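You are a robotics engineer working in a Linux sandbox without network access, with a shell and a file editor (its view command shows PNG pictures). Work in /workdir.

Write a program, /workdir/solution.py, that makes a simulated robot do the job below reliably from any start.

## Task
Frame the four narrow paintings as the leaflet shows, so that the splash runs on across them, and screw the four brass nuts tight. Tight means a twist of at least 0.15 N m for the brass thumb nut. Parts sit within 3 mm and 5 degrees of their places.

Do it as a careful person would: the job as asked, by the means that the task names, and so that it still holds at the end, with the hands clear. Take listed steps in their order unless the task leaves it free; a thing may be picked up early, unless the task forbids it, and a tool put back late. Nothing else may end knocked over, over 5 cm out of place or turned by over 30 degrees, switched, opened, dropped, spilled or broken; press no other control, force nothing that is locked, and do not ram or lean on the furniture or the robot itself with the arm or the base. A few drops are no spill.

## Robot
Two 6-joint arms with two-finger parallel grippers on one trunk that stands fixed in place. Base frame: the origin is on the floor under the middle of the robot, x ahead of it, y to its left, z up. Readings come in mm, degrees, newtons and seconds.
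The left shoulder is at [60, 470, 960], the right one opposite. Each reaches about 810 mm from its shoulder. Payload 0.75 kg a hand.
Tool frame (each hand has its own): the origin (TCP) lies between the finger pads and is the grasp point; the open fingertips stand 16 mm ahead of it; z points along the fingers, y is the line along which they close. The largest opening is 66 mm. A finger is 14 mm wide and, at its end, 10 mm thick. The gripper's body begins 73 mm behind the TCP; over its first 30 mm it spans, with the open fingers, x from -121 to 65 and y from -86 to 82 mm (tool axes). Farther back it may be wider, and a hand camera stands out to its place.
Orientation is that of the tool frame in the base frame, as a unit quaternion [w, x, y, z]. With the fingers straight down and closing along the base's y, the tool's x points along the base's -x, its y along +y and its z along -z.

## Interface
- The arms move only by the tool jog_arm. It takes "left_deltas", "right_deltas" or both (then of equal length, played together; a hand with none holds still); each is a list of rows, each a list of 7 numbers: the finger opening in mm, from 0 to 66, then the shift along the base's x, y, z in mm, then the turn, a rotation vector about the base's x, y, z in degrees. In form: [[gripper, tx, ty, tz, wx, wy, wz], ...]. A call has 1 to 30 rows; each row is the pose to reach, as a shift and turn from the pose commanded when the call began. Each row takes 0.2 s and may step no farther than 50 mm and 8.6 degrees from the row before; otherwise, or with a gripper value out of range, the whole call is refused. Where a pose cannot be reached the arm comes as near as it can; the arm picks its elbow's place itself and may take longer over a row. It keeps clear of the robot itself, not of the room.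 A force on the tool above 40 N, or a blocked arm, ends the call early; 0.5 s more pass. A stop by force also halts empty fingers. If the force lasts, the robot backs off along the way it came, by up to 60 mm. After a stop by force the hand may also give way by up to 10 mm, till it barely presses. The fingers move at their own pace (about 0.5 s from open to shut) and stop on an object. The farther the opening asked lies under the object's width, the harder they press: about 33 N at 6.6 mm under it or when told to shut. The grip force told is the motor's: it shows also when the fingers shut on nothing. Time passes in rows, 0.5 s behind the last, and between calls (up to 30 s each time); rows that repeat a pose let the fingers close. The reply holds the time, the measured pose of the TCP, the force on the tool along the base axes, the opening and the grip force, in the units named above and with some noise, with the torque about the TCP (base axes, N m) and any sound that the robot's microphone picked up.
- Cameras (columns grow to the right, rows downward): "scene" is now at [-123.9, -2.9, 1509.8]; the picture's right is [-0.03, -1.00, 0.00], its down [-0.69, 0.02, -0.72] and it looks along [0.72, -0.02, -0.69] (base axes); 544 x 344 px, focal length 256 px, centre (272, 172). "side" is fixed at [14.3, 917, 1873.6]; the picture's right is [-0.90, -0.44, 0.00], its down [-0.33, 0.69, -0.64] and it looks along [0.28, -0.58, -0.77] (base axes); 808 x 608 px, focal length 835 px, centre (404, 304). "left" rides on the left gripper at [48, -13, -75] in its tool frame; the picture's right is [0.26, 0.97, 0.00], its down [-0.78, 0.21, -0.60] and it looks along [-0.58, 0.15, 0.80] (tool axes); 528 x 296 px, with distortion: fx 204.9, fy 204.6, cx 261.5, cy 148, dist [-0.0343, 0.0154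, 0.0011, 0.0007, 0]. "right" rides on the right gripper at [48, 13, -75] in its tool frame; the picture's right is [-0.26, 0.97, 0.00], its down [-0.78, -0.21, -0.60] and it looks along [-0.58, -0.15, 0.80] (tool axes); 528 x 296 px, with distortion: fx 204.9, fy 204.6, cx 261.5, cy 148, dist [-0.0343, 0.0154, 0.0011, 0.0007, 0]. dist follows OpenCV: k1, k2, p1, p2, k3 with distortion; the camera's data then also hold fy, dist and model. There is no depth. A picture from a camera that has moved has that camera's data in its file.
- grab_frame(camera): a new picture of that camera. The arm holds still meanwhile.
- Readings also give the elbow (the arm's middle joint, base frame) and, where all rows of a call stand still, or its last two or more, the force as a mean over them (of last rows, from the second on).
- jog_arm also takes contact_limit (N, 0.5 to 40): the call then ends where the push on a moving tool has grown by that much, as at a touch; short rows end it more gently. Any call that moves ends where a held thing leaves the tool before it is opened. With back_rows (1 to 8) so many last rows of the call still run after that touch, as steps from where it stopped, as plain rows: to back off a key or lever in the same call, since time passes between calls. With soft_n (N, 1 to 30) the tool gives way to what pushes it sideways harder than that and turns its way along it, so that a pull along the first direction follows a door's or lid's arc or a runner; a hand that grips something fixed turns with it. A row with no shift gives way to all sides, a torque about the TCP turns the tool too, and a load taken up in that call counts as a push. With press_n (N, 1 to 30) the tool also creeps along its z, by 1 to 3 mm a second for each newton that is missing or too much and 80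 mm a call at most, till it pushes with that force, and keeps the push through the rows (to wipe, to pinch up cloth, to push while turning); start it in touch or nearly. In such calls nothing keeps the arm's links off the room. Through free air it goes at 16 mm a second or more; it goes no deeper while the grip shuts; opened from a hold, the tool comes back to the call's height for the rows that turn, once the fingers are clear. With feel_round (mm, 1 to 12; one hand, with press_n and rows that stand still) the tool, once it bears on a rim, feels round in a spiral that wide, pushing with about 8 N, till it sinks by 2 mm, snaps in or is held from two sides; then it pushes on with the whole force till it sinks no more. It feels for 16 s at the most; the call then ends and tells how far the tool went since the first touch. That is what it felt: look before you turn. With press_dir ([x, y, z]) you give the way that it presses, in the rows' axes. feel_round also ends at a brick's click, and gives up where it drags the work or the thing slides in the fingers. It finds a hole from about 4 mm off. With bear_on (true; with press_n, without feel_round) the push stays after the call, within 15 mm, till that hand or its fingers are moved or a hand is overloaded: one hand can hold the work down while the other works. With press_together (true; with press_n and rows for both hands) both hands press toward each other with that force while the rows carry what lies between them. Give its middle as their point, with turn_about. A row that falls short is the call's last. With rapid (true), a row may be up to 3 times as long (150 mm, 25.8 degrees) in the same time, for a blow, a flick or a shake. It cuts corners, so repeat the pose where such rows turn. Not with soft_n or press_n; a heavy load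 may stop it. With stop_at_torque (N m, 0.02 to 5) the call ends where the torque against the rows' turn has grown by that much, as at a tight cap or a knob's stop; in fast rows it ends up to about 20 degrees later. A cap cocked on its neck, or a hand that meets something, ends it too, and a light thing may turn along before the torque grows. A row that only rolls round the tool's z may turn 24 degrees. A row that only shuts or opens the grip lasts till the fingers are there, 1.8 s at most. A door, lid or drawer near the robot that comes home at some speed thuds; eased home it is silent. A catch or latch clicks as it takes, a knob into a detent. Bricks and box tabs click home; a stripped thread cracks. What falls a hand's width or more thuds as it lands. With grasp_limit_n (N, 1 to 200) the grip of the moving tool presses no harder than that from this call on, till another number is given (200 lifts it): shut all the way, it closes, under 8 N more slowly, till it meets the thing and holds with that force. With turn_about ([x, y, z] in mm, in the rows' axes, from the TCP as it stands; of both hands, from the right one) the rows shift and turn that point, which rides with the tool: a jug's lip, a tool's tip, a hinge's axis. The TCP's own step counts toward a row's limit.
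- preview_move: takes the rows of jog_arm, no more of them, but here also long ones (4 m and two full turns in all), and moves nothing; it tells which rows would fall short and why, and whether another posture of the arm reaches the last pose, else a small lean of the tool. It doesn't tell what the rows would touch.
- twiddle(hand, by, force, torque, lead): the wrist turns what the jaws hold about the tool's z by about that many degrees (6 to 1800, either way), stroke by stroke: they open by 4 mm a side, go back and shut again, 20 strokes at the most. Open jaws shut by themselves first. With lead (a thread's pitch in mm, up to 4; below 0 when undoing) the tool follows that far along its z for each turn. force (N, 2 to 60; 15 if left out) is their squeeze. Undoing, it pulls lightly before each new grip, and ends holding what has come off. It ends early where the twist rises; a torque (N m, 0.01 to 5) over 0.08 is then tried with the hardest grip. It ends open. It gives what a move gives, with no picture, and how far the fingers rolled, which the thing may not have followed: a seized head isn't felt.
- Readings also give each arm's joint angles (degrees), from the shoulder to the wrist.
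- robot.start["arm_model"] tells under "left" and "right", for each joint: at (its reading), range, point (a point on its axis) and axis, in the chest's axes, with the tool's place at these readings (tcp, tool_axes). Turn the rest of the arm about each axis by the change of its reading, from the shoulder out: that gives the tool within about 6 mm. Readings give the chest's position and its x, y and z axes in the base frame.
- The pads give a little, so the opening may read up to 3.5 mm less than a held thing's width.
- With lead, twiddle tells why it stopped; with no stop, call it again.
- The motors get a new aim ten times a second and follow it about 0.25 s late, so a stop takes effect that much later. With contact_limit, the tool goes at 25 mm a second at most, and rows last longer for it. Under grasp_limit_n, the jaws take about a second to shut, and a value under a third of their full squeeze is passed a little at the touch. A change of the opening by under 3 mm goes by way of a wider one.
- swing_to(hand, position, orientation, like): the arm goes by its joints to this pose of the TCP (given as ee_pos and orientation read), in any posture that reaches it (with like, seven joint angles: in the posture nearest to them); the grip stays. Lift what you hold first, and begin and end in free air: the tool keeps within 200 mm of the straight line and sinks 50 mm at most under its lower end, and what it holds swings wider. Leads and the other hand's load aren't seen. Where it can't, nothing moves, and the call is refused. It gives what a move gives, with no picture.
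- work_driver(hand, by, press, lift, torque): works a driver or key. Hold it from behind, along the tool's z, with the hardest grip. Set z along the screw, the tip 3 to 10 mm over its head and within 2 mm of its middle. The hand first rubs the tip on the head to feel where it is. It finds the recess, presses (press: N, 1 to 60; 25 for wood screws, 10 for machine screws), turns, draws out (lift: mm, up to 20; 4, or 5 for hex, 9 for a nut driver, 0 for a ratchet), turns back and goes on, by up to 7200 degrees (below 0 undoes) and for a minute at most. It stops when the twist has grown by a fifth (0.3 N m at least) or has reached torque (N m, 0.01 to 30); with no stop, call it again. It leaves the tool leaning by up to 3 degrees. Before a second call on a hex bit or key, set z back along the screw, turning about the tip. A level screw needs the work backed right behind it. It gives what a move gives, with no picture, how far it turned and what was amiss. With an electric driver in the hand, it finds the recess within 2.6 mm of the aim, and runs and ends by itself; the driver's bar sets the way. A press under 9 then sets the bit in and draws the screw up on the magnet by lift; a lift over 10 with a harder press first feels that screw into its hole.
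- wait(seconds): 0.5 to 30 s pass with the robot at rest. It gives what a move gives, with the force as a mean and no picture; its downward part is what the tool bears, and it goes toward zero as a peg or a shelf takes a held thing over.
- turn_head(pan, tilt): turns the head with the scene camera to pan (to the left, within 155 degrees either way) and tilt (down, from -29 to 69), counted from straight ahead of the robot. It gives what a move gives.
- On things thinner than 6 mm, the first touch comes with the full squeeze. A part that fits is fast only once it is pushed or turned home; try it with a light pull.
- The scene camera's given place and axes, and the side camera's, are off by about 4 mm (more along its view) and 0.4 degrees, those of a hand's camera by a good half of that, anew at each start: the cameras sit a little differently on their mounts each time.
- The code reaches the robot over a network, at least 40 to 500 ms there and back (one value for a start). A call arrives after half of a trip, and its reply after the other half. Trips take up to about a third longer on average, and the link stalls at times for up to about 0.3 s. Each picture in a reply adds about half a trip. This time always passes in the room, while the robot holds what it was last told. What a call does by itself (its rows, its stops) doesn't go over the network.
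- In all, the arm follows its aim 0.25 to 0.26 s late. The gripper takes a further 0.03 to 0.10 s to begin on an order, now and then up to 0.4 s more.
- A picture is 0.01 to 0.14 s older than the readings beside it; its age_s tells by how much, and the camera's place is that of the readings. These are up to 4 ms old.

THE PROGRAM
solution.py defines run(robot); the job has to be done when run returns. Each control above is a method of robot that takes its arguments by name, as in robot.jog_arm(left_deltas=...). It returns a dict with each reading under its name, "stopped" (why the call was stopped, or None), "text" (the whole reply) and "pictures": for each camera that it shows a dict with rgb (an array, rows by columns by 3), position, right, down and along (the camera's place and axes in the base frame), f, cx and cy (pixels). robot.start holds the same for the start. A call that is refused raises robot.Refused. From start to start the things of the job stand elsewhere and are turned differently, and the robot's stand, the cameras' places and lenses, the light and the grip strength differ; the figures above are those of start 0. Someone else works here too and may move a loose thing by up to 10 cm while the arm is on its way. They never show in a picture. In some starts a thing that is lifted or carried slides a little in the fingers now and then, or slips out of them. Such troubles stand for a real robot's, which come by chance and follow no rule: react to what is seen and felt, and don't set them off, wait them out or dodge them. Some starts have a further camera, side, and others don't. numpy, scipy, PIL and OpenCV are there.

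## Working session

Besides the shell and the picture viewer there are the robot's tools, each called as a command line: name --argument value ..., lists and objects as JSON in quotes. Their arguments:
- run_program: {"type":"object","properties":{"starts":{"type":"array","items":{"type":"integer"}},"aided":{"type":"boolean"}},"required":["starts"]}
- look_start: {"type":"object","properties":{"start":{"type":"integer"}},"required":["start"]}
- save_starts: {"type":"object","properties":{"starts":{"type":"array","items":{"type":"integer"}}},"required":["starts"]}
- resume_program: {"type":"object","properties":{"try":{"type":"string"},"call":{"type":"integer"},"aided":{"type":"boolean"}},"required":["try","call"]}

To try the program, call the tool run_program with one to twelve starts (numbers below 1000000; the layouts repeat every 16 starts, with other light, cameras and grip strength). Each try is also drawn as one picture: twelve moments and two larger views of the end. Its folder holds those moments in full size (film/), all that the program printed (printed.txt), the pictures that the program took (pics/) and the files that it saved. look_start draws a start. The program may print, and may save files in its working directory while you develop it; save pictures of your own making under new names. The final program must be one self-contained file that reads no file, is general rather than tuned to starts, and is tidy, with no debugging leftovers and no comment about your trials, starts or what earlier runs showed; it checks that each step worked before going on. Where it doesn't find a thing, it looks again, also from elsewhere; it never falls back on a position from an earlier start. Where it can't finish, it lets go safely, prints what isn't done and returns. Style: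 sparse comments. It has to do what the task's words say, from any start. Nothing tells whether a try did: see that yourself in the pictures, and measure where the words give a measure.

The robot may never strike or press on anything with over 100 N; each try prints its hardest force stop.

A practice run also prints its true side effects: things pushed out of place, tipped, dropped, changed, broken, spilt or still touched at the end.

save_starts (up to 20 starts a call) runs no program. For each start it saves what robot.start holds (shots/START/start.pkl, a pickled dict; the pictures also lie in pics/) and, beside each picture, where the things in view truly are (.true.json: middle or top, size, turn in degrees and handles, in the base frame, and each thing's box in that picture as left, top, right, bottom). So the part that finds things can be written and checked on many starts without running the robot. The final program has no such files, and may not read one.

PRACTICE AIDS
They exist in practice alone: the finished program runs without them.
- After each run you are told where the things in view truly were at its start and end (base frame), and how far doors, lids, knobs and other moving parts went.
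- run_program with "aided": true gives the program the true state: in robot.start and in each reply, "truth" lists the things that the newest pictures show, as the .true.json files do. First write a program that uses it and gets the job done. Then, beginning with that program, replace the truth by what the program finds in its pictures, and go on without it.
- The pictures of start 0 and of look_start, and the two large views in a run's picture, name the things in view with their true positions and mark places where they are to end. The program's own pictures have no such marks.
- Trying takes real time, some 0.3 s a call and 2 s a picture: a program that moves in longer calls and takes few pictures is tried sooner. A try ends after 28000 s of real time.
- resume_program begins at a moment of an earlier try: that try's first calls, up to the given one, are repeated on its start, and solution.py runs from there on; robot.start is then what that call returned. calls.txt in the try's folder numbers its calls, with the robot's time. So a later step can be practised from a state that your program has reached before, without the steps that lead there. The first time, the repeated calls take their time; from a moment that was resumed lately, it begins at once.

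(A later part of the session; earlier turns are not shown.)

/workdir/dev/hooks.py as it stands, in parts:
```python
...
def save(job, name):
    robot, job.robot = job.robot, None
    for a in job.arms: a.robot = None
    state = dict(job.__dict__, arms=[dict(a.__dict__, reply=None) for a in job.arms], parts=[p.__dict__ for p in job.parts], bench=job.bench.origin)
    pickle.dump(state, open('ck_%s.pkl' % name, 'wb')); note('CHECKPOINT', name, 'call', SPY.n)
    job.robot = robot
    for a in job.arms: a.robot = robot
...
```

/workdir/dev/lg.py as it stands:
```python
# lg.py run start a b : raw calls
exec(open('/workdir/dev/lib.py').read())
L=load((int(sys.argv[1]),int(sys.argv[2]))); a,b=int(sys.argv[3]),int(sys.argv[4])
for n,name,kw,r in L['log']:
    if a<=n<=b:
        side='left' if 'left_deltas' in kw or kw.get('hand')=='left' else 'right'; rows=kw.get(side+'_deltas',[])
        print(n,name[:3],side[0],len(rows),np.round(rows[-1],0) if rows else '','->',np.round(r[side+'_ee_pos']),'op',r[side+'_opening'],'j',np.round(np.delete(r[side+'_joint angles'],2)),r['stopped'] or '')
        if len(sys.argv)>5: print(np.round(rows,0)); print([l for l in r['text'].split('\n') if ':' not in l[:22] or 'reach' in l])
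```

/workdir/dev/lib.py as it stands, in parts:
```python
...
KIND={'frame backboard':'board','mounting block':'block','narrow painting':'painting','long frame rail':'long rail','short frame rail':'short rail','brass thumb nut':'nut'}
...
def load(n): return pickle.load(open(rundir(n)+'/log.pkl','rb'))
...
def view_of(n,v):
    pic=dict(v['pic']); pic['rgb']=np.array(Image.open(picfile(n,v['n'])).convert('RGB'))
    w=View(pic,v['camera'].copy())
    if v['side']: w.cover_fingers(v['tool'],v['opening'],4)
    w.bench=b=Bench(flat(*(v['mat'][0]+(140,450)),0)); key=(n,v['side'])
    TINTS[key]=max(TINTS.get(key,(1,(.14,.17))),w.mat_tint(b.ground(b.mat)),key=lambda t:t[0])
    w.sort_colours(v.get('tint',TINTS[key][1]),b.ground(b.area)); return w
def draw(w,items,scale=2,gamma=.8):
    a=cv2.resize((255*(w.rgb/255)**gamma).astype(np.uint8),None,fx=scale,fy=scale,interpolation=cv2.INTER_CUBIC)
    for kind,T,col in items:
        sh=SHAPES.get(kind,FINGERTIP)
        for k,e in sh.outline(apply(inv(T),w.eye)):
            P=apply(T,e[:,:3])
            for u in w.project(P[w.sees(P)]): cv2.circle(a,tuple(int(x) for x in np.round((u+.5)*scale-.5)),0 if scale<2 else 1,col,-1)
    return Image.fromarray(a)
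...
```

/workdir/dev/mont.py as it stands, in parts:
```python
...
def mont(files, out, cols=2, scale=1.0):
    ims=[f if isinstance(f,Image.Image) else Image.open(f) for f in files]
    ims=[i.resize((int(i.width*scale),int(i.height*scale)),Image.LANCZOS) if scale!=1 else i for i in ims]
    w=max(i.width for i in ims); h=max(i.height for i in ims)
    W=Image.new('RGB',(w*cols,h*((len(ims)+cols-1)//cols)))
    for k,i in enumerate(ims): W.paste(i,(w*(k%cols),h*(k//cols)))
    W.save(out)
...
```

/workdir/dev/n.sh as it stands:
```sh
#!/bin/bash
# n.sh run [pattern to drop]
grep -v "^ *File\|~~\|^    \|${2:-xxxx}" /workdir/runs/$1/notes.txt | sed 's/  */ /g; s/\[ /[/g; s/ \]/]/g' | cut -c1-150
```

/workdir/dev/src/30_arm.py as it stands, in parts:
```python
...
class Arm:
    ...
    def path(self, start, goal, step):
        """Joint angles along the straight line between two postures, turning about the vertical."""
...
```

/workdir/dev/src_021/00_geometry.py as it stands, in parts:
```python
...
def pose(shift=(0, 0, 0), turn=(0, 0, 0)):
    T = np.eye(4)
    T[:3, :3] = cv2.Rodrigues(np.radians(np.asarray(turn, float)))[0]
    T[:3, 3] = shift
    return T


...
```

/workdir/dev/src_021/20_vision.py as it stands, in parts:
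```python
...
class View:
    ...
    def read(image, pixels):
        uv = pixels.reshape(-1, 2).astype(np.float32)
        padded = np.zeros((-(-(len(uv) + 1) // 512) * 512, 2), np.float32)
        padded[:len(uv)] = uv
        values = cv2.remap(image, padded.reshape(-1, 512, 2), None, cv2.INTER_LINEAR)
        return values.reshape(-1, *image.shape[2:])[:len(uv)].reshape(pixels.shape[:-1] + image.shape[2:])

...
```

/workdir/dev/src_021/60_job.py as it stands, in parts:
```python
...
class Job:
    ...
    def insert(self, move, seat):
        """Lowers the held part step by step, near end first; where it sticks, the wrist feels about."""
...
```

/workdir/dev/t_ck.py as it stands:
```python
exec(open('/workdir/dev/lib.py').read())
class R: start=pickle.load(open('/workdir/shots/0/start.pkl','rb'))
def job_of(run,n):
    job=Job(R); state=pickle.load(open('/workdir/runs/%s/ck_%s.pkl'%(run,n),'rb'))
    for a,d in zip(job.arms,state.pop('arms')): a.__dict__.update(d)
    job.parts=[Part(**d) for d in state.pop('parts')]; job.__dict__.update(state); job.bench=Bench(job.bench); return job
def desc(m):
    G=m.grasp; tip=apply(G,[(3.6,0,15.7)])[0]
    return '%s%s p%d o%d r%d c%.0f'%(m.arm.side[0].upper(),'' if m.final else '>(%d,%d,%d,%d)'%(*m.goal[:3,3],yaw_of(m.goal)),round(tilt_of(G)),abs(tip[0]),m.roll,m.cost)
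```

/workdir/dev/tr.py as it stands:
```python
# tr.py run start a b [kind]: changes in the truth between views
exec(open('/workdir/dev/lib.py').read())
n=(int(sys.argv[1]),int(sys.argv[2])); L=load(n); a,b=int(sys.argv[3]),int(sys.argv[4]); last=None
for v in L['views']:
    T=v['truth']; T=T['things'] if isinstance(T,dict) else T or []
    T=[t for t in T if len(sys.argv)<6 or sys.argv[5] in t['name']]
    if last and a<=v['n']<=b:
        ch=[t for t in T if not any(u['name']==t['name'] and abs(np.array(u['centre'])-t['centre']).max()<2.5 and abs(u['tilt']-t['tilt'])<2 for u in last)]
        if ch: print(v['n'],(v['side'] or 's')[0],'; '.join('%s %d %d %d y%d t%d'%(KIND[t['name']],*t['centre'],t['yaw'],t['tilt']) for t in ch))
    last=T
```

run_program --starts '[33,35,40,45,37,39,44,47,48,50,59,62]' --aided true

```text
start 33: the program ran to its end; ended at 485 s after 222 calls; force stops 0; side effects: none; picture: runs/021_start33/film.png
truly, at the start (base frame, mm): frame backboard middle [403.0, -5.0, 765.0], turned -90.0 degrees; mounting block middle [313.0, -260.0, 753.0], turned -90.0 degrees; narrow painting middle [489.0, 270.0, 754.0], turned 0.0 degrees; mounting block middle [428.0, -320.0, 753.0], turned 2.0 degrees; narrow painting middle [301.0, 248.0, 754.0], turned -12.0 degrees; mounting block middle [459.0, -510.0, 751.0], turned -121.0 degrees; narrow painting middle [630.0, 299.0, 754.0], turned -152.0 degrees; mounting block middle [584.0, -256.0, 753.0], turned 119.0 degrees; narrow painting middle [406.0, 270.0, 754.0], turned 0.0 degrees; long frame rail middle [552.0, -5.0, 758.0], turned -90.0 degrees; short frame rail middle [423.0, -368.0, 758.0], turned 0.0 degrees; long frame rail middle [602.0, -5.0, 758.0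], turned -90.0 degrees; short frame rail middle [423.0, -420.0, 758.0], turned 0.0 degrees; brass thumb nut middle [629.0, 415.0, 754.0], turned -162.0 degrees; brass thumb nut middle [420.0, 471.0, 748.0], turned -59.0 degrees; brass thumb nut middle [369.0, 470.0, 748.0], turned 47.0 degrees
truly, at the end (base frame, mm): frame backboard middle [402.0, -3.0, 765.0], turned -90.0 degrees; mounting block middle [402.0, 94.0, 759.0], turned 0.0 degrees; narrow painting middle [489.0, 270.0, 754.0], turned 0.0 degrees; mounting block middle [402.0, 29.0, 759.0], turned 0.0 degrees; narrow painting middle [301.0, 248.0, 754.0], turned -12.0 degrees; mounting block middle [403.0, -101.0, 759.0], turned 0.0 degrees; narrow painting middle [546.0, 223.0, 765.0], turned -123.0 degrees; mounting block middle [403.0, -36.0, 759.0], turned -180.0 degrees; narrow painting middle [403.0, -100.0, 763.0], turned -90.0 degrees; long frame rail middle [552.0, -5.0, 758.0], turned -90.0 degrees; short frame rail middle [423.0, -368.0, 758.0], turned 0.0 degrees; long frame rail middle [602.0, -5.0, 758.0], turned -90.0 degrees; short frame rail middle [423.0, -420.0, 758.0], turned 0.0 degrees; brass thumb nut middle [629.0, 415.0, 754.0], turned -162.0 degrees; brass thumb nut middle [420.0, 471.0, 748.0], turned -59.0 degrees; brass thumb nut middle [369.0, 470.0, 748.0], turned 47.0 degrees
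.kind} is not where it was')
<run_path>.Trouble: a painting is not where it was

calls 222 sim 485 real 559

start 35: the program ran to its end; ended at 1372 s after 637 calls; force stops 0; side effects: none; picture: runs/021_start35/film.png
truly, at the start (base frame, mm): frame backboard middle [403.0, -55.0, 765.0], turned -90.0 degrees; mounting block middle [313.0, -310.0, 753.0], turned -90.0 degrees; narrow painting middle [489.0, 220.0, 754.0], turned 0.0 degrees; mounting block middle [381.0, -310.0, 753.0], turned -90.0 degrees; narrow painting middle [323.0, 220.0, 754.0], turned -180.0 degrees; mounting block middle [449.0, -310.0, 753.0], turned -90.0 degrees; narrow painting middle [629.0, 216.0, 754.0], turned -106.0 degrees; mounting block middle [597.0, -308.0, 753.0], turned 67.0 degrees; narrow painting middle [410.0, 445.0, 752.0], turned -7.0 degrees; long frame rail middle [552.0, -55.0, 758.0], turned -90.0 degrees; short frame rail middle [423.0, -418.0, 758.0], turned 0.0 degrees; long frame rail middle [602.0, -55.0, 758.0], turned -90.0 degrees; short frame rail middle [364.0, -485.0, 758.0], turned -170.0 degrees; brass thumb nut middle [638.0, 350.0, 752.0], turned -55.0 degrees; brass thumb nut middle [548.0, 450.0, 748.0], turned 67.0 degrees; brass thumb nut middle [554.0, 360.0, 754.0], turned 154.0 degrees
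truly, at the end (base frame, mm): frame backboard middle [392.0, -52.0, 765.0], turned -89.0 degrees; mounting block middle [392.0, -20.0, 759.0], turned -179.0 degrees; narrow painting middle [390.0, 45.0, 763.0], turned -89.0 degrees; mounting block middle [393.0, -85.0, 759.0], turned -179.0 degrees; narrow painting middle [392.0, -20.0, 763.0], turned -88.0 degrees; mounting block middle [394.0, -150.0, 759.0], turned -179.0 degrees; narrow painting middle [393.0, -85.0, 763.0], turned -89.0 degrees; mounting block middle [390.0, 45.0, 759.0], turned 1.0 degrees; narrow painting middle [395.0, -150.0, 763.0], turned -89.0 degrees; long frame rail middle [295.0, -55.0, 764.0], turned -89.0 degrees; short frame rail middle [396.0, -196.0, 764.0], turned 1.0 degrees; long frame rail middle [489.0, -50.0, 764.0], turned -89.0 degrees; short frame rail middle [389.0, 92.0, 764.0], turned 1.0 degrees; brass thumb nut middle [299.0, -199.0, 784.0], turned 160.0 degrees; brass thumb nut middle [292.0, 90.0, 784.0], turned -28.0 degrees; brass thumb nut middle [486.0, 94.0, 784.0], turned 85.0 degrees
calls 637 sim 1372 real 2223

start 40: the program ran to its end; ended at 1144 s after 601 calls; force stops 0; side effects: none; picture: runs/021_start40/film.png
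truly, at the start (base frame, mm): frame backboard middle [403.0, -105.0, 765.0], turned -90.0 degrees; mounting block middle [313.0, -360.0, 753.0], turned -90.0 degrees; narrow painting middle [475.0, 377.0, 752.0], turned -11.0 degrees; mounting block middle [381.0, -382.0, 753.0], turned -73.0 degrees; narrow painting middle [323.0, 170.0, 754.0], turned -180.0 degrees; mounting block middle [449.0, -360.0, 753.0], turned -90.0 degrees; narrow painting middle [624.0, 214.0, 754.0], turned -17.0 degrees; mounting block middle [426.0, -635.0, 747.0], turned 150.0 degrees; narrow painting middle [441.0, 203.0, 754.0], turned -12.0 degrees; long frame rail middle [552.0, -105.0, 758.0], turned -90.0 degrees; short frame rail middle [581.0, -372.0, 758.0], turned 18.0 degrees; long frame rail middle [602.0, -105.0, 758.0], turned -90.0 degrees; short frame rail middle [423.0, -520.0, 758.0], turned 0.0 degrees; brass thumb nut middle [567.0, 96.0, 754.0], turned 178.0 degrees; brass thumb nut middle [346.0, 401.0, 748.0], turned 67.0 degrees; brass thumb nut middle [302.0, 389.0, 748.0], turned -53.0 degrees
truly, at the end (base frame, mm): frame backboard middle [407.0, -54.0, 765.0], turned -84.0 degrees; mounting block middle [404.0, -21.0, 759.0], turned -174.0 degrees; narrow painting middle [398.0, 43.0, 763.0], turned -84.0 degrees; mounting block middle [411.0, -86.0, 759.0], turned 6.0 degrees; narrow painting middle [404.0, -21.0, 763.0], turned -84.0 degrees; mounting block middle [417.0, -151.0, 759.0], turned 6.0 degrees; narrow painting middle [411.0, -86.0, 763.0], turned -84.0 degrees; mounting block middle [398.0, 43.0, 759.0], turned -174.0 degrees; narrow painting middle [417.0, -151.0, 763.0], turned -84.0 degrees; long frame rail middle [311.0,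 -63.0, 764.0], turned -84.0 degrees; short frame rail middle [393.0, 90.0, 764.0], turned 6.0 degrees; long frame rail middle [504.0, -44.0, 764.0], turned -84.0 degrees; short frame rail middle [421.0, -197.0, 764.0], turned 6.0 degrees; brass thumb nut middle [297.0, 80.0, 784.0], turned 144.0 degrees; brass thumb nut middle [642.0, 87.0, 751.0], turned 0.0 degrees; brass thumb nut middle [518.0, -188.0, 784.0], turned -146.0 degrees
aise Trouble(f'a {kind} was not found')
<run_path>.Trouble: a nut was not found

calls 601 sim 1144 real 1994

start 45: the program ran to its end; ended at 234 s after 132 calls; force stops 0; side effects: none; picture: runs/021_start45/film.png
truly, at the start (base frame, mm): frame backboard middle [453.0, 45.0, 765.0], turned -90.0 degrees; mounting block middle [388.0, -180.0, 753.0], turned -36.0 degrees; narrow painting middle [539.0, 320.0, 754.0], turned 0.0 degrees; mounting block middle [647.0, -201.0, 753.0], turned -110.0 degrees; narrow painting middle [576.0, 532.0, 752.0], turned 5.0 degrees; mounting block middle [499.0, -210.0, 753.0], turned -90.0 degrees; narrow painting middle [661.0, 342.0, 754.0], turned 128.0 degrees; mounting block middle [567.0, -210.0, 753.0], turned -90.0 degrees; narrow painting middle [456.0, 320.0, 754.0], turned 0.0 degrees; long frame rail middle [602.0, 45.0, 758.0], turned -90.0 degrees; short frame rail middle [473.0, -318.0, 758.0], turned 0.0 degrees; long frame rail middle [652.0, 45.0, 758.0], turned -90.0 degrees; short frame rail middle [414.0, -449.0, 756.0], turned 64.0 degrees; brass thumb nut middle [666.0, 447.0, 754.0], turned -106.0 degrees; brass thumb nut middle [475.0, 482.0, 754.0], turned 122.0 degrees; brass thumb nut middle [382.0, 365.0, 754.0], turned -64.0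 degrees
truly, at the end (base frame, mm): frame backboard middle [453.0, 45.0, 765.0], turned -90.0 degrees; mounting block middle [379.0, 18.0, 759.0], turned 91.0 degrees; narrow painting middle [539.0, 320.0, 754.0], turned 0.0 degrees; mounting block middle [647.0, -201.0, 753.0], turned -110.0 degrees; narrow painting middle [576.0, 532.0, 752.0], turned 5.0 degrees; mounting block middle [381.0, 10.0, 774.0], turned -90.0 degrees; narrow painting middle [661.0, 342.0, 754.0], turned 128.0 degrees; mounting block middle [567.0, -210.0, 753.0], turned -90.0 degrees; narrow painting middle [456.0, 320.0, 754.0], turned 0.0 degrees; long frame rail middle [602.0, 45.0, 758.0], turned -90.0 degrees; short frame rail middle [473.0, -318.0, 758.0], turned 0.0 degrees; long frame rail middle [652.0, 45.0, 758.0], turned -90.0 degrees; short frame rail middle [414.0, -449.0, 756.0], turned 64.0 degrees; brass thumb nut middle [666.0, 447.0, 754.0], turned -106.0 degrees; brass thumb nut middle [475.0, 482.0, 754.0], turned 122.0 degrees; brass thumb nut middle [382.0, 365.0, 754.0], turned -64.0 degrees
kind} could not be made out')
<run_path>.Trouble: a block could not be made out

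calls 132 sim 234 real 247

start 37: the program ran to its end; ended at 1291 s after 634 calls; force stops 0; side effects: none; picture: runs/021_start37/film.png
truly, at the start (base frame, mm): frame backboard middle [403.0, -5.0, 765.0], turned -90.0 degrees; mounting block middle [332.0, -284.0, 753.0], turned 162.0 degrees; narrow painting middle [556.0, 264.0, 754.0], turned -30.0 degrees; mounting block middle [562.0, -292.0, 753.0], turned 38.0 degrees; narrow painting middle [323.0, 270.0, 754.0], turned -180.0 degrees; mounting block middle [449.0, -260.0, 753.0], turned -90.0 degrees; narrow painting middle [483.0, 450.0, 754.0], turned -176.0 degrees; mounting block middle [399.0, -534.0, 747.0], turned -42.0 degrees; narrow painting middle [406.0, 270.0, 754.0], turned 0.0 degrees; long frame rail middle [552.0, -5.0, 758.0], turned -90.0 degrees; short frame rail middle [423.0, -368.0, 758.0], turned 0.0 degrees; long frame rail middle [602.0, -5.0, 758.0], turned -90.0 degrees; short frame rail middle [423.0, -420.0, 758.0], turned 0.0 degrees; brass thumb nut middle [606.0, 433.0, 754.0], turned -135.0 degrees; brass thumb nut middle [557.0, 375.0, 754.0], turned 34.0 degrees; brass thumb nut middle [332.0, 483.0, 748.0], turned -139.0 degrees
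truly, at the end (base frame, mm): frame backboard middle [404.0, -1.0, 765.0], turned -91.0 degrees; mounting block middle [406.0, 97.0, 759.0], turned -1.0 degrees; narrow painting middle [406.0, 97.0, 763.0], turned -91.0 degrees; mounting block middle [405.0, 32.0, 759.0], turned -1.0 degrees; narrow painting middle [405.0, 31.0, 763.0], turned -91.0 degrees; mounting block middle [403.0, -98.0, 759.0], turned 179.0 degrees; narrow painting middle [404.0, -33.0, 763.0], turned -91.0 degrees; mounting block middle [404.0, -33.0, 759.0], turned -1.0 degrees; narrow painting middle [403.0, -98.0, 763.0], turned -91.0 degrees; long frame rail middle [308.0, 1.0, 764.0], turned -91.0 degrees; short frame rail middle [402.0, -145.0, 764.0], turned -1.0 degrees; long frame rail middle [501.0, -2.0, 764.0], turned -91.0 degrees; short frame rail middle [406.0, 144.0, 764.0], turned 179.0 degrees; brass thumb nut middle [309.0, 145.0, 784.0], turned 133.0 degrees; brass thumb nut middle [305.0, -144.0, 784.0], turned -42.0 degrees; brass thumb nut middle [503.0, 142.0, 784.0], turned 119.0 degrees
calls 634 sim 1290 real 2126

start 39: the program ran to its end; ended at 1152 s after 560 calls; force stops 0; side effects: none; picture: runs/021_start39/film.png
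truly, at the start (base frame, mm): frame backboard middle [403.0, -55.0, 765.0], turned -90.0 degrees; mounting block middle [313.0, -310.0, 753.0], turned -90.0 degrees; narrow painting middle [489.0, 220.0, 754.0], turned 0.0 degrees; mounting block middle [411.0, -318.0, 753.0], turned -48.0 degrees; narrow painting middle [323.0, 220.0, 754.0], turned -180.0 degrees; mounting block middle [392.0, -582.0, 747.0], turned -32.0 degrees; narrow painting middle [484.0, 463.0, 748.0], turned 121.0 degrees; mounting block middle [599.0, -342.0, 753.0], turned 59.0 degrees; narrow painting middle [406.0, 220.0, 754.0], turned 0.0 degrees; long frame rail middle [543.0, 111.0, 758.0], turned 88.0 degrees; short frame rail middle [423.0, -418.0, 758.0], turned 0.0 degrees; long frame rail middle [602.0, -55.0, 758.0], turned -90.0 degrees; short frame rail middle [423.0, -470.0, 758.0], turned 0.0 degrees; brass thumb nut middle [739.0, 263.0, 748.0], turned -7.0 degrees; brass thumb nut middle [592.0, 136.0, 754.0], turned 116.0 degrees; brass thumb nut middle [508.0, 362.0, 754.0], turned 165.0 degrees
truly, at the end (base frame, mm): frame backboard middle [402.0, -44.0, 765.0], turned -88.0 degrees; mounting block middle [403.0, -77.0, 759.0], turned -178.0 degrees; narrow painting middle [398.0, 53.0, 763.0], turned -88.0 degrees; mounting block middle [406.0, -142.0, 759.0], turned 2.0 degrees; narrow painting middle [401.0, -12.0, 763.0], turned -88.0 degrees; mounting block middle [400.0, -12.0, 759.0], turned 2.0 degrees; narrow painting middle [404.0, -77.0, 763.0], turned -88.0 degrees; mounting block middle [398.0, 53.0, 759.0], turned 2.0 degrees; narrow painting middle [406.0, -142.0, 763.0], turned -88.0 degrees; long frame rail middle [305.0, -48.0, 764.0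], turned 93.0 degrees; short frame rail middle [408.0, -188.0, 764.0], turned 2.0 degrees; long frame rail middle [499.0, -40.0, 764.0], turned -88.0 degrees; short frame rail middle [396.0, 100.0, 764.0], turned -178.0 degrees; brass thumb nut middle [739.0, 263.0, 748.0], turned -7.0 degrees; brass thumb nut middle [299.0, 96.0, 784.0], turned 80.0 degrees; brass thumb nut middle [493.0, 104.0, 784.0], turned 58.0 degrees
aise Trouble(f'a {kind} was not found')
<run_path>.Trouble: a nut was not found

calls 560 sim 1150 real 1880

start 44: the program ran to its end; ended at 1318 s after 633 calls; force stops 0; side effects: none; picture: runs/021_start44/film.png
truly, at the start (base frame, mm): frame backboard middle [403.0, -105.0, 765.0], turned -90.0 degrees; mounting block middle [469.0, -597.0, 747.0], turned 176.0 degrees; narrow painting middle [555.0, 401.0, 748.0], turned -69.0 degrees; mounting block middle [325.0, -373.0, 753.0], turned -19.0 degrees; narrow painting middle [323.0, 170.0, 754.0], turned -180.0 degrees; mounting block middle [449.0, -360.0, 753.0], turned -90.0 degrees; narrow painting middle [533.0, 183.0, 754.0], turned 13.0 degrees; mounting block middle [563.0, -378.0, 753.0], turned 53.0 degrees; narrow painting middle [406.0, 170.0, 754.0], turned 0.0 degrees; long frame rail middle [552.0, -105.0, 758.0], turned -90.0 degrees; short frame rail middle [423.0, -468.0, 758.0], turned 0.0 degrees; long frame rail middle [602.0, -105.0, 758.0], turned -90.0 degrees; short frame rail middle [423.0, -520.0, 758.0], turned 0.0 degrees; brass thumb nut middle [287.0, 319.0, 754.0], turned -18.0 degrees; brass thumb nut middle [360.0, 281.0, 754.0], turned -38.0 degrees; brass thumb nut middle [420.0, 283.0, 754.0], turned 13.0 degrees
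truly, at the end (base frame, mm): frame backboard middle [395.0, -78.0, 765.0], turned -85.0 degrees; mounting block middle [387.0, 19.0, 759.0], turned -175.0 degrees; narrow painting middle [387.0, 19.0, 763.0], turned -85.0 degrees; mounting block middle [392.0, -45.0, 759.0], turned 5.0 degrees; narrow painting middle [393.0, -45.0, 763.0], turned -85.0 degrees; mounting block middle [404.0, -175.0, 759.0], turned -175.0 degrees; narrow painting middle [398.0, -110.0, 763.0], turned -85.0 degrees; mounting block middle [398.0, -110.0, 759.0], turned 5.0 degrees; narrow painting middle [404.0, -175.0, 763.0], turned -85.0 degrees; long frame rail middle [298.0, -86.0, 764.0], turned -85.0 degrees; short frame rail middle [383.0, 66.0, 764.0], turned 5.0 degrees; long frame rail middle [492.0, -69.0, 764.0], turned -85.0 degrees; short frame rail middle [408.0, -221.0, 764.0], turned 5.0 degrees; brass thumb nut middle [504.0, -213.0, 784.0], turned -102.0 degrees; brass thumb nut middle [311.0, -230.0, 784.0], turned -122.0 degrees; brass thumb nut middle [479.0, 75.0, 784.0], turned 16.0 degrees
calls 633 sim 1317 real 2267

start 47: the program ran to its end; ended at 464 s after 237 calls; force stops 0; side effects: none; picture: runs/021_start47/film.png
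truly, at the start (base frame, mm): frame backboard middle [403.0, 45.0, 765.0], turned -90.0 degrees; mounting block middle [313.0, -210.0, 753.0], turned -90.0 degrees; narrow painting middle [688.0, 364.0, 748.0], turned 7.0 degrees; mounting block middle [381.0, -210.0, 753.0], turned -90.0 degrees; narrow painting middle [323.0, 320.0, 754.0], turned -180.0 degrees; mounting block middle [582.0, -198.0, 753.0], turned -105.0 degrees; narrow painting middle [529.0, 312.0, 754.0], turned 71.0 degrees; mounting block middle [517.0, -210.0, 753.0], turned -90.0 degrees; narrow painting middle [406.0, 320.0, 754.0], turned 0.0 degrees; long frame rail middle [552.0, 45.0, 758.0], turned -90.0 degrees; short frame rail middle [423.0, -318.0, 758.0], turned 0.0 degrees; long frame rail middle [602.0, 45.0, 758.0], turned -90.0 degrees; short frame rail middle [453.0, -386.0, 758.0], turned 1.0 degrees; brass thumb nut middle [393.0, 568.0, 748.0], turned -158.0 degrees; brass thumb nut middle [442.0, 545.0, 748.0], turned -143.0 degrees; brass thumb nut middle [342.0, 537.0, 748.0], turned 172.0 degrees
truly, at the end (base frame, mm): frame backboard middle [403.0, 47.0, 765.0], turned -90.0 degrees; mounting block middle [403.0, 14.0, 759.0], turned -180.0 degrees; narrow painting middle [688.0, 364.0, 748.0], turned 7.0 degrees; mounting block middle [403.0, 145.0, 759.0], turned 0.0 degrees; narrow painting middle [404.0, 79.0, 763.0], turned -90.0 degrees; mounting block middle [403.0, 80.0, 759.0], turned -180.0 degrees; narrow painting middle [404.0, 14.0, 763.0], turned -90.0 degrees; mounting block middle [403.0, -50.0, 759.0], turned -180.0 degrees; narrow painting middle [403.0, -51.0, 763.0], turned -90.0 degrees; long frame rail middle [552.0, 45.0, 758.0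], turned -90.0 degrees; short frame rail middle [423.0, -318.0, 758.0], turned 0.0 degrees; long frame rail middle [602.0, 45.0, 758.0], turned -90.0 degrees; short frame rail middle [453.0, -386.0, 758.0], turned 1.0 degrees; brass thumb nut middle [393.0, 568.0, 748.0], turned -158.0 degrees; brass thumb nut middle [442.0, 545.0, 748.0], turned -143.0 degrees; brass thumb nut middle [342.0, 537.0, 748.0], turned 172.0 degrees
.kind} is not where it was')
<run_path>.Trouble: a painting is not where it was

calls 237 sim 464 real 547

start 48: the program ran to its end; ended at 1102 s after 564 calls; force stops 0; side effects: none; picture: runs/021_start48/film.png
truly, at the start (base frame, mm): frame backboard middle [403.0, 45.0, 765.0], turned -90.0 degrees; mounting block middle [295.0, -216.0, 753.0], turned -82.0 degrees; narrow painting middle [489.0, 320.0, 754.0], turned 0.0 degrees; mounting block middle [381.0, -210.0, 753.0], turned -90.0 degrees; narrow painting middle [323.0, 320.0, 754.0], turned -180.0 degrees; mounting block middle [447.0, -501.0, 747.0], turned 19.0 degrees; narrow painting middle [626.0, 417.0, 754.0], turned 103.0 degrees; mounting block middle [497.0, -229.0, 753.0], turned -126.0 degrees; narrow painting middle [406.0, 320.0, 754.0], turned 0.0 degrees; long frame rail middle [552.0, 45.0, 758.0], turned -90.0 degrees; short frame rail middle [423.0, -318.0, 758.0], turned 0.0 degrees; long frame rail middle [602.0, 45.0, 758.0], turned -90.0 degrees; short frame rail middle [423.0, -370.0, 758.0], turned 0.0 degrees; brass thumb nut middle [321.0, 426.0, 754.0], turned -93.0 degrees; brass thumb nut middle [391.0, 488.0, 754.0], turned -97.0 degrees; brass thumb nut middle [545.0, 535.0, 748.0], turned -91.0 degrees
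truly, at the end (base frame, mm): frame backboard middle [407.0, 47.0, 765.0], turned -91.0 degrees; mounting block middle [410.0, 144.0, 759.0], turned -1.0 degrees; narrow painting middle [410.0, 144.0, 763.0], turned -91.0 degrees; narrow painting middle [408.0, 79.0, 763.0], turned -92.0 degrees; mounting block middle [405.0, -51.0, 759.0], turned -2.0 degrees; narrow painting middle [407.0, 14.0, 763.0], turned -91.0 degrees; mounting block middle [407.0, 14.0, 759.0], turned 178.0 degrees; narrow painting middle [405.0, -51.0, 763.0], turned -92.0 degrees; long frame rail middle [310.0, 49.0, 764.0], turned -92.0 degrees; short frame rail middle [404.0, -98.0, 764.0], turned -2.0 degrees; long frame rail middle [505.0, 44.0, 764.0], turned -91.0 degrees; short frame rail middle [411.0, 191.0, 764.0], turned 178.0 degrees; brass thumb nut middle [501.0, -100.0, 784.0], turned 173.0 degrees; brass thumb nut middle [314.0, 193.0, 784.0], turned 135.0 degrees; brass thumb nut middle [307.0, -96.0, 784.0], turned -68.0 degrees; teal t-shirt middle [300.0, -795.0, 762.0]
calls 564 sim 1102 real 1848

start 50: the program ran to its end; ended at 1638 s after 760 calls; force stops 0; side effects: none; picture: runs/021_start50/film.png
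truly, at the start (base frame, mm): frame backboard middle [403.0, -5.0, 765.0], turned -90.0 degrees; mounting block middle [348.0, -528.0, 747.0], turned -135.0 degrees; narrow painting middle [595.0, 405.0, 754.0], turned -86.0 degrees; mounting block middle [322.0, -255.0, 753.0], turned -49.0 degrees; narrow painting middle [299.0, 280.0, 754.0], turned -171.0 degrees; mounting block middle [490.0, -237.0, 753.0], turned -117.0 degrees; narrow painting middle [641.0, 317.0, 753.0], turned -90.0 degrees; mounting block middle [618.0, -277.0, 753.0], turned 163.0 degrees; narrow painting middle [393.0, 244.0, 754.0], turned -171.0 degrees; long frame rail middle [552.0, -5.0, 758.0], turned -90.0 degrees; short frame rail middle [423.0, -368.0, 758.0], turned 0.0 degrees; long frame rail middle [602.0, -5.0, 758.0], turned -90.0 degrees; short frame rail middle [423.0, -420.0, 758.0], turned 0.0 degrees; brass thumb nut middle [365.0, 507.0, 748.0], turned 110.0 degrees; brass thumb nut middle [561.0, 253.0, 754.0], turned 95.0 degrees; brass thumb nut middle [379.0, 454.0, 751.0], turned -13.0 degrees
truly, at the end (base frame, mm): frame backboard middle [400.0, -2.0, 765.0], turned -90.0 degrees; mounting block middle [400.0, -99.0, 759.0], turned 180.0 degrees; narrow painting middle [400.0, 95.0, 763.0], turned -90.0 degrees; mounting block middle [400.0, 96.0, 759.0], turned 180.0 degrees; narrow painting middle [401.0, 31.0, 763.0], turned -90.0 degrees; mounting block middle [400.0, -34.0, 759.0], turned -180.0 degrees; narrow painting middle [400.0, -34.0, 763.0], turned -90.0 degrees; mounting block middle [400.0, 31.0, 759.0], turned 180.0 degrees; narrow painting middle [400.0, -100.0, 763.0], turned -90.0 degrees; long frame rail middle [303.0, -1.0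, 764.0], turned -90.0 degrees; short frame rail middle [400.0, -146.0, 764.0], turned 0.0 degrees; long frame rail middle [497.0, -2.0, 764.0], turned -90.0 degrees; short frame rail middle [401.0, 143.0, 764.0], turned 180.0 degrees; brass thumb nut middle [498.0, 143.0, 784.0], turned -4.0 degrees; brass thumb nut middle [304.0, 143.0, 784.0], turned 54.0 degrees; brass thumb nut middle [497.0, -146.0, 784.0], turned -67.0 degrees
calls 760 sim 1637 real 2545

start 59: the program ran to its end; ended at 1298 s after 595 calls; force stops 0; side effects: none; picture: runs/021_start59/film.png
truly, at the start (base frame, mm): frame backboard middle [403.0, 95.0, 765.0], turned -90.0 degrees; mounting block middle [313.0, -160.0, 753.0], turned -90.0 degrees; narrow painting middle [489.0, 370.0, 754.0], turned 0.0 degrees; mounting block middle [381.0, -160.0, 753.0], turned -90.0 degrees; narrow painting middle [324.0, 392.0, 754.0], turned 175.0 degrees; mounting block middle [449.0, -160.0, 753.0], turned -90.0 degrees; narrow painting middle [572.0, 370.0, 754.0], turned 180.0 degrees; mounting block middle [548.0, -144.0, 753.0], turned -122.0 degrees; narrow painting middle [406.0, 370.0, 754.0], turned 0.0 degrees; long frame rail middle [552.0, 95.0, 758.0], turned -90.0 degrees; short frame rail middle [423.0, -268.0, 758.0], turned 0.0 degrees; long frame rail middle [602.0, 95.0, 758.0], turned -90.0 degrees; short frame rail middle [429.0, -366.0, 757.0], turned -14.0 degrees; brass thumb nut middle [338.0, 578.0, 748.0], turned 165.0 degrees; brass thumb nut middle [482.0, 585.0, 748.0], turned 147.0 degrees; brass thumb nut middle [641.0, 343.0, 751.0], turned 88.0 degrees
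truly, at the end (base frame, mm): frame backboard middle [398.0, 63.0, 765.0], turned -96.0 degrees; mounting block middle [409.0, 160.0, 759.0], turned -6.0 degrees; narrow painting middle [408.0, 160.0, 763.0], turned -96.0 degrees; mounting block middle [402.0, 96.0, 759.0], turned -6.0 degrees; narrow painting middle [402.0, 95.0, 763.0], turned -97.0 degrees; mounting block middle [387.0, -33.0, 759.0], turned 174.0 degrees; narrow painting middle [395.0, 31.0, 763.0], turned -96.0 degrees; mounting block middle [394.0, 31.0, 759.0], turned 174.0 degrees; narrow painting middle [387.0, -33.0, 763.0], turned -96.0 degrees; long frame rail middle [302.0, 74.0, 764.0], turned -96.0 degrees; short frame rail middle [382.0, -80.0, 764.0], turned -6.0 degrees; long frame rail middle [494.0, 52.0, 764.0], turned -96.0 degrees; short frame rail middle [414.0, 207.0, 764.0], turned 174.0 degrees; brass thumb nut middle [478.0, -91.0, 784.0], turned -45.0 degrees; brass thumb nut middle [510.0, 196.0, 784.0], turned 76.0 degrees; brass thumb nut middle [641.0, 343.0, 751.0], turned 88.0 degrees
art.kind} was not gripped well')
<run_path>.Trouble: a nut was not gripped well

calls 595 sim 1298 real 2010

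start 62: the program ran to its end; ended at 222 s after 135 calls; force stops 0; side effects: none; picture: runs/021_start62/film.png
truly, at the start (base frame, mm): frame backboard middle [403.0, -5.0, 765.0], turned -90.0 degrees; mounting block middle [313.0, -260.0, 753.0], turned -90.0 degrees; narrow painting middle [489.0, 270.0, 754.0], turned 0.0 degrees; mounting block middle [381.0, -260.0, 753.0], turned -90.0 degrees; narrow painting middle [323.0, 270.0, 754.0], turned -180.0 degrees; mounting block middle [474.0, -282.0, 753.0], turned 11.0 degrees; narrow painting middle [597.0, 340.0, 754.0], turned -154.0 degrees; mounting block middle [498.0, -508.0, 747.0], turned 21.0 degrees; narrow painting middle [406.0, 270.0, 754.0], turned 0.0 degrees; long frame rail middle [552.0, -5.0, 758.0], turned -90.0 degrees; short frame rail middle [423.0, -368.0, 758.0], turned 0.0 degrees; long frame rail middle [602.0, -5.0, 758.0], turned -90.0 degrees; short frame rail middle [423.0, -420.0, 758.0], turned 0.0 degrees; brass thumb nut middle [306.0, 406.0, 754.0], turned -113.0 degrees; brass thumb nut middle [330.0, 500.0, 748.0], turned 125.0 degrees; brass thumb nut middle [461.0, 452.0, 752.0], turned -5.0 degrees
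truly, at the end (base frame, mm): frame backboard middle [406.0, -6.0, 765.0], turned -90.0 degrees; mounting block middle [407.0, 91.0, 759.0], turned 0.0 degrees; narrow painting middle [489.0, 270.0, 754.0], turned 0.0 degrees; mounting block middle [405.0, -104.0, 759.0], turned 180.0 degrees; narrow painting middle [323.0, 270.0, 754.0], turned 180.0 degrees; mounting block middle [406.0, 26.0, 759.0], turned 0.0 degrees; narrow painting middle [597.0, 340.0, 754.0], turned -154.0 degrees; mounting block middle [406.0, -39.0, 759.0], turned 0.0 degrees; narrow painting middle [406.0, 270.0, 754.0], turned 0.0 degrees; long frame rail middle [552.0, -5.0, 758.0], turned -90.0 degrees; short frame rail middle [423.0, -368.0, 758.0], turned 0.0 degrees; long frame rail middle [602.0, -5.0, 758.0], turned -90.0 degrees; short frame rail middle [423.0, -420.0, 758.0], turned 0.0 degrees; brass thumb nut middle [306.0, 406.0, 754.0], turned -113.0 degrees; brass thumb nut middle [330.0, 500.0, 748.0], turned 125.0 degrees; brass thumb nut middle [461.0, 452.0, 752.0], turned -5.0 degrees
se Trouble(f'a {kind} was not found')
<run_path>.Trouble: a block was not found

calls 135 sim 217 real 261
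```

```bash
cd /workdir
for s in 33 35 40 45 37 39 44 47 48 50 59 62; do echo "== $s"; grep "TROUBLE\|STOP " runs/021_start$s/notes.txt | cut -c1-105; done
```

```text
== 33
[49 104] STOP jog_arm stopped in row 11 (right hand): the held thing left the tool; the commanded pose is
[49 104] TROUBLE the right arm stopped in row 11 (right hand): the held thing left the tool; the commande
[129 258] TROUBLE a block was not found
[193 412] STOP jog_arm stopped in row 9 (left hand): the held thing left the tool; the commanded pose is 
[193 412] TROUBLE the left arm stopped in row 9 (left hand): the held thing left the tool; the commanded 
[200 428] TROUBLE no painting can be reached
[207 445] TROUBLE no painting can be reached
[218 475] TROUBLE a painting is not where it was
== 35
[171 320] STOP jog_arm stopped in row 9 (left hand): the held thing left the tool; the commanded pose is 
[171 320] TROUBLE the left arm stopped in row 9 (left hand): the held thing left the tool; the commanded 
== 40
[392 633] TROUBLE a nut is not where it was
[584 1110] TROUBLE a nut was not gripped well
[595 1136] TROUBLE a nut was not gripped well
[600 1144] TROUBLE a nut was not found
[601 1144] TROUBLE a nut was not found
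== 45
[64 113] STOP jog_arm stopped in row 8 (left hand): the held thing left the tool; the commanded pose is n
[64 113] TROUBLE the left arm stopped in row 8 (left hand): the held thing left the tool; the commanded p
[94 169] TROUBLE a block could not be made out
[111 197] TROUBLE a block could not be made out
[128 226] TROUBLE a block could not be made out
== 37
[83 140] STOP jog_arm stopped in row 8 (right hand): the held thing left the tool; the commanded pose is 
[83 140] TROUBLE the right arm stopped in row 8 (right hand): the held thing left the tool; the commanded
== 39
[552 1141] TROUBLE a nut was not found
[558 1150] TROUBLE a nut was not found
[559 1150] TROUBLE a nut was not found
[560 1150] TROUBLE a nut was not found
== 44
[209 360] TROUBLE a painting is not where it was
[216 371] TROUBLE a painting is not where it was
== 47
[212 406] TROUBLE a painting is not where it was
[219 422] TROUBLE a painting is not where it was
[226 438] TROUBLE a painting is not where it was
[233 455] TROUBLE a painting is not where it was
== 48
== 50
[308 575] STOP jog_arm stopped in row 4 (right hand): the held thing left the tool; the commanded pose is
[308 575] TROUBLE the right arm stopped in row 4 (right hand): the held thing left the tool; the commande
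[327 615] TROUBLE a long rail could not be made out
[346 656] TROUBLE a long rail could not be made out
[464 889] STOP jog_arm stopped in row 8 (left hand): the held thing left the tool; the commanded pose is 
[464 889] TROUBLE the left arm stopped in row 8 (left hand): the held thing left the tool; the commanded 
[563 1119] TROUBLE a nut could not be made out
== 59
[550 1214] TROUBLE a nut is not where it was
[569 1248] TROUBLE a nut was not gripped well
[580 1269] TROUBLE a nut was not gripped well
[591 1289] TROUBLE a nut was not gripped well
== 62
[128 209] STOP jog_arm stopped in row 1 (right hand): the held thing left the tool; the commanded pose is
[128 209] TROUBLE the right arm stopped in row 1 (right hand): the held thing left the tool; the commande
[133 217] TROUBLE a block was not found
[134 217] TROUBLE a block was not found
[135 217] TROUBLE a block was not found
```

```bash
cd /workdir; t(){ echo "== $1 @$2"; python dev/lg.py 21 $1 $2 $2 | cut -c1-75; python dev/tr.py 21 $1 $(($2+1)) $(($2+$3)) | cut -c1-150| head -2; }; t 33 49 8; t 33 193 8; t 35 171 8; t 45 64 8; t 37 83 8; t 50 308 8; t 50 464 8; t 62 128 8; for s in 33 45 62 47; do python - <<E
exec(open('dev/lib.py').read())
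n=(21,$s); v=[v for v in load(n)['views'] if not v['side']][-1]; w=view_of(n,v)
im=draw(w,[(k,T,(0,255,255) if st=='loose' else (255,0,255)) for k,T,st in v['parts']][:0],2); im.crop((200,240,900,520)).save('pics/s$s.png')
E
done; python -c "
import sys; sys.path.insert(0,'dev'); from mont import mont; from PIL import Image
mont([Image.open('pics/s%d.png'%s) for s in (33,45,62,47)],'pics/b.png',2)"
```

```text
== 33 @49
49 jog r 11 [   0. -118.  380.   51.   -5.   -9.  168.] -> [ 363. -138.  81
54 s block 426 -286 764 y-29 t13
== 33 @193
193 jog l 9 [   0. -178. -237.   37.    1.    6.   40.] -> [438. 105. 817.]
198 s painting 546 223 765 y-123 t9
== 35 @171
171 jog l 14 [   0. -240. -177.   46.    2.    1.  -74.] -> [419. 100. 819.
176 s painting 590 197 760 y-103 t8
== 45 @64
64 jog l 13 [  0.  50. 112.  39.  -3.  -1.  90.] -> [414. 113. 823.] op 0.1
69 s block 379 18 759 y91 t0
== 37 @83
83 jog r 16 [   0. -174.  344.   50.    4.    3.  -37.] -> [ 444. -127.  81
88 s block 547 -288 753 y29 t0
== 50 @308
308 jog r 4 [ 0.  4. -4. 12.  9.  1.  1.] -> [ 510. -125.  822.] op 0.2 j [
313 s long rail 513 -2 778 y-94 t8
== 50 @464
464 jog l 14 [   0.  133. -372.   99.    2.   -1.  -42.] -> [441. 305. 830.
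== 62 @128
128 jog r 6 [  0.   0.   0. -12.  -0.  -0.  -0.] -> [ 384. -102.  787.] op 
133 s block 405 -104 759 y180 t0
```

View /workdir/pics/b.png

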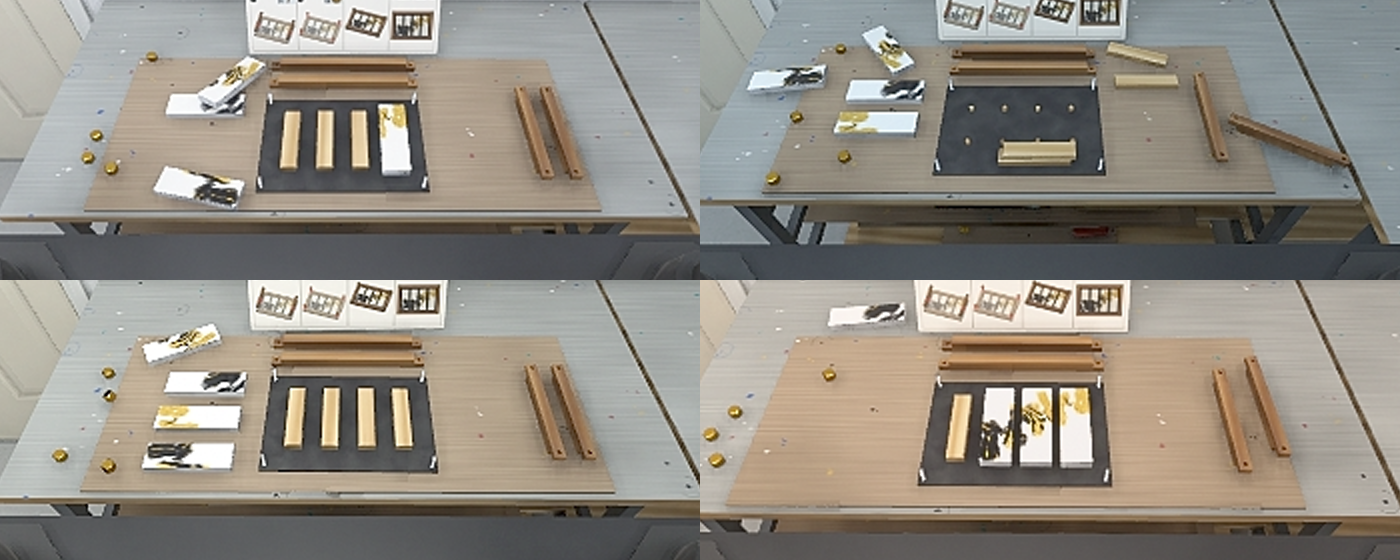

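```bash
cd /workdir; cat > dev/t_sv.py <<'E'
# first survey against the truth
exec(open('/workdir/dev/t_ck.py').read())
for s in sys.argv[2:]:
    run='%03d_start%s'%(int(sys.argv[1]),s); job=job_of(run,0); L=load((int(sys.argv[1]),int(s)))
    T=[v for v in L['views'] if not v['side']][1]['truth']; T=T['things'] if isinstance(T,dict) else T
    b=np.array([t for t in T if 'backboard' in t['name']][0]['centre'][:2]); off=job.board[:2,3]-b; out=[]
    for t in T:
        k=KIND.get(t['name'])
        if k and k!='board':
            d=min([np.linalg.norm(p.pose[:2,3]-off-t['centre'][:2]) for p in job.parts if p.kind==k] or [999])
            if d>9: out.append('%s %s off %.0f'%(k,t['centre'],d))
    print(s,len(job.parts),out,[tuple((p.pose[:2,3]-off).round().astype(int).tolist()) for p in job.parts if p.kind=='nut'])
E
python dev/t_sv.py 21 33 35 40 45 37 39 44 47 48 50 59 62; dev/n.sh 021_start39 " fit \|free j6\|roll\|> \|] d$\|] w$" | grep -A40 "CHECKPOINT 14" | cut -c1-100 | head -8;  dev/n.sh 021_start40 "free j6\|roll\|> \|] d$\|] w$" | grep -A40 "CHECKPOINT 15" | cut -c1-110 | head -16
```

```text
33 16 [] [(339, 413), (365, 466), (415, 467), (622, 412)]
35 16 ['nut [638.0, 350.0, 752.0] off 20', 'nut [548.0, 450.0, 748.0] off 16', 'nut [554.0, 360.0, 754.0] off 11'] [(305, 438), (545, 354), (536, 439), (620, 341)]
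40 16 ['block [426.0, -635.0, 747.0] off 10', 'nut [346.0, 401.0, 748.0] off 11', 'nut [302.0, 389.0, 748.0] off 9'] [(296, 382), (511, 267), (339, 393), (561, 94)]
45 16 [] [(336, 476), (472, 478), (380, 364), (659, 443)]
37 16 ['block [562.0, -292.0, 753.0] off 9', 'block [399.0, -534.0, 747.0] off 10', 'nut [606.0, 433.0, 754.0] off 16', 'nut [557.0, 375.0, 754.0] off 10', 'nut [332.0, 483.0, 748.0] off 12'] [(263, 204), (326, 473), (548, 370), (593, 423)]
39 15 ['block [392.0, -582.0, 747.0] off 13', 'nut [739.0, 263.0, 748.0] off 181'] [(507, 359), (598, 376), (586, 133)]
44 16 ['block [469.0, -597.0, 747.0] off 10'] [(286, 313), (355, 275), (415, 277), (370, 380)]
47 16 [] [(341, 533), (440, 540), (392, 562), (521, 395)]
48 16 [] [(318, 422), (387, 481), (540, 532), (605, 480)]
50 16 [] [(358, 505), (558, 254), (452, 448), (373, 453)]
59 15 ['nut [338.0, 578.0, 748.0] off 9', 'nut [482.0, 585.0, 748.0] off 10', 'nut [641.0, 343.0, 751.0] off 180'] [(330, 574), (594, 516), (473, 581)]
62 16 ['block [498.0, -508.0, 747.0] off 10'] [(306, 406), (329, 500), (522, 474), (457, 448)]
[484 967] CHECKPOINT 14 call 484
[484 967] plan nut left p20 o0 r0 c5 at [602. 134. 746.]
[487 975] plan nut left p20 o0 r0 c5 at [602. 134. 746.]
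[491 982] grip 19.9 [0. 0.3 0.5]
[493 985] stud [-0.5 -0.]
[500 1000] rim 9.3 down 2.7
[504 1007] put [0.6 0.8 0. -0.1 -0. -0.] m0.94
[552 1141] CHECKPOINT 15 call 552
[577 1094] CHECKPOINT 15 call 577
[577 1094] plan nut left>(343,0,771,-90) p35 o0 r0 c27 at [628. 85. 746.]
[580 1101] fit nut m 0.56 e 0.78 n 71 d [1.2 -0.9 1.3 2. 0. 0.] sd [2.2 1.5 2.7 6.5 7.6 0.]
[580 1101] fit nut m 0.62 e 0.56 n 73 d [1.1 2.4 0.2 -3.1 1. 0.] sd [2.2 1.1 2.8 6.1 7.7 0.]
[580 1101] fit nut m 0.52 e 0.57 n 70 d [-1.7 -1.1 -1.3 4.7 -3.2 -0.] sd [2. 1.5 2.8 5.8 7. 0.]
[580 1101] fit nut m 0.66 e 0.53 n 71 d [2. -0.6 1.2 -1.1 1.8 0.] sd [2.2 1. 2.7 5.6 7.8 0.]
[580 1101] fit nut m 0.53 e 0.66 n 72 d [1.2 -3.1 1.6 2.1 0.2 -0.] sd [2.1 1.3 2.7 6.9 7.7 0.]
[580 1101] fit nut m 0.63 e 0.75 n 75 d [2.9 0.2 1.4 0.6 1. -0.] sd [2.1 1.2 2.5 5.7 7.5 0.]
[580 1101] fit nut m 0.50 e 0.45 n 77 d [-0.3 2.1 -0.8 -2.9 -0.1 -0.] sd [2.2 1.3 2.8 6.3 7.6 0.]
[580 1101] fit nut m 0.64 e 0.51 n 73 d [-0.6 0.2 -0.2 -2.4 1.9 0.] sd [2.2 1.1 2.7 5.6 7.7 0.]
[580 1101] fit nut m 0.79 e 0.78 n 74 d [2.4 -1.3 1.2 -2.7 1.8 -0.] sd [2.1 0.9 2.6 4.8 7.7 0.]
[580 1101] fit nut m 0.70 e 0.81 n 75 d [2.5 -2.9 1.8 -2.5 2.7 -0.] sd [2.2 1. 2.6 5.5 7.6 0.]
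[580 1101] plan nut left>(343,0,771,-90) p35 o0 r-12 c33 at [638. 84. 747.]
[582 1107] fit nut m 0.78 e 0.73 n 124 d [5.1 3.1 -3.1 1.2 11.6 0.1] sd [1.8 0.4 0.8 2.5 3.3 0.]
[582 1107] fit nut m 0.26 e 0.12 n 135 d [4. 1.8 -1.6 -0.9 3.2 -0.] sd [2.4 0.7 1.3 4.6 7.6 0.]
[582 1107] fit nut m 0.86 e 0.83 n 120 d [1.2 3.4 -4.1 1.9 19.3 0.] sd [1.8 0.3 0.6 2.1 2.4 0.]
```

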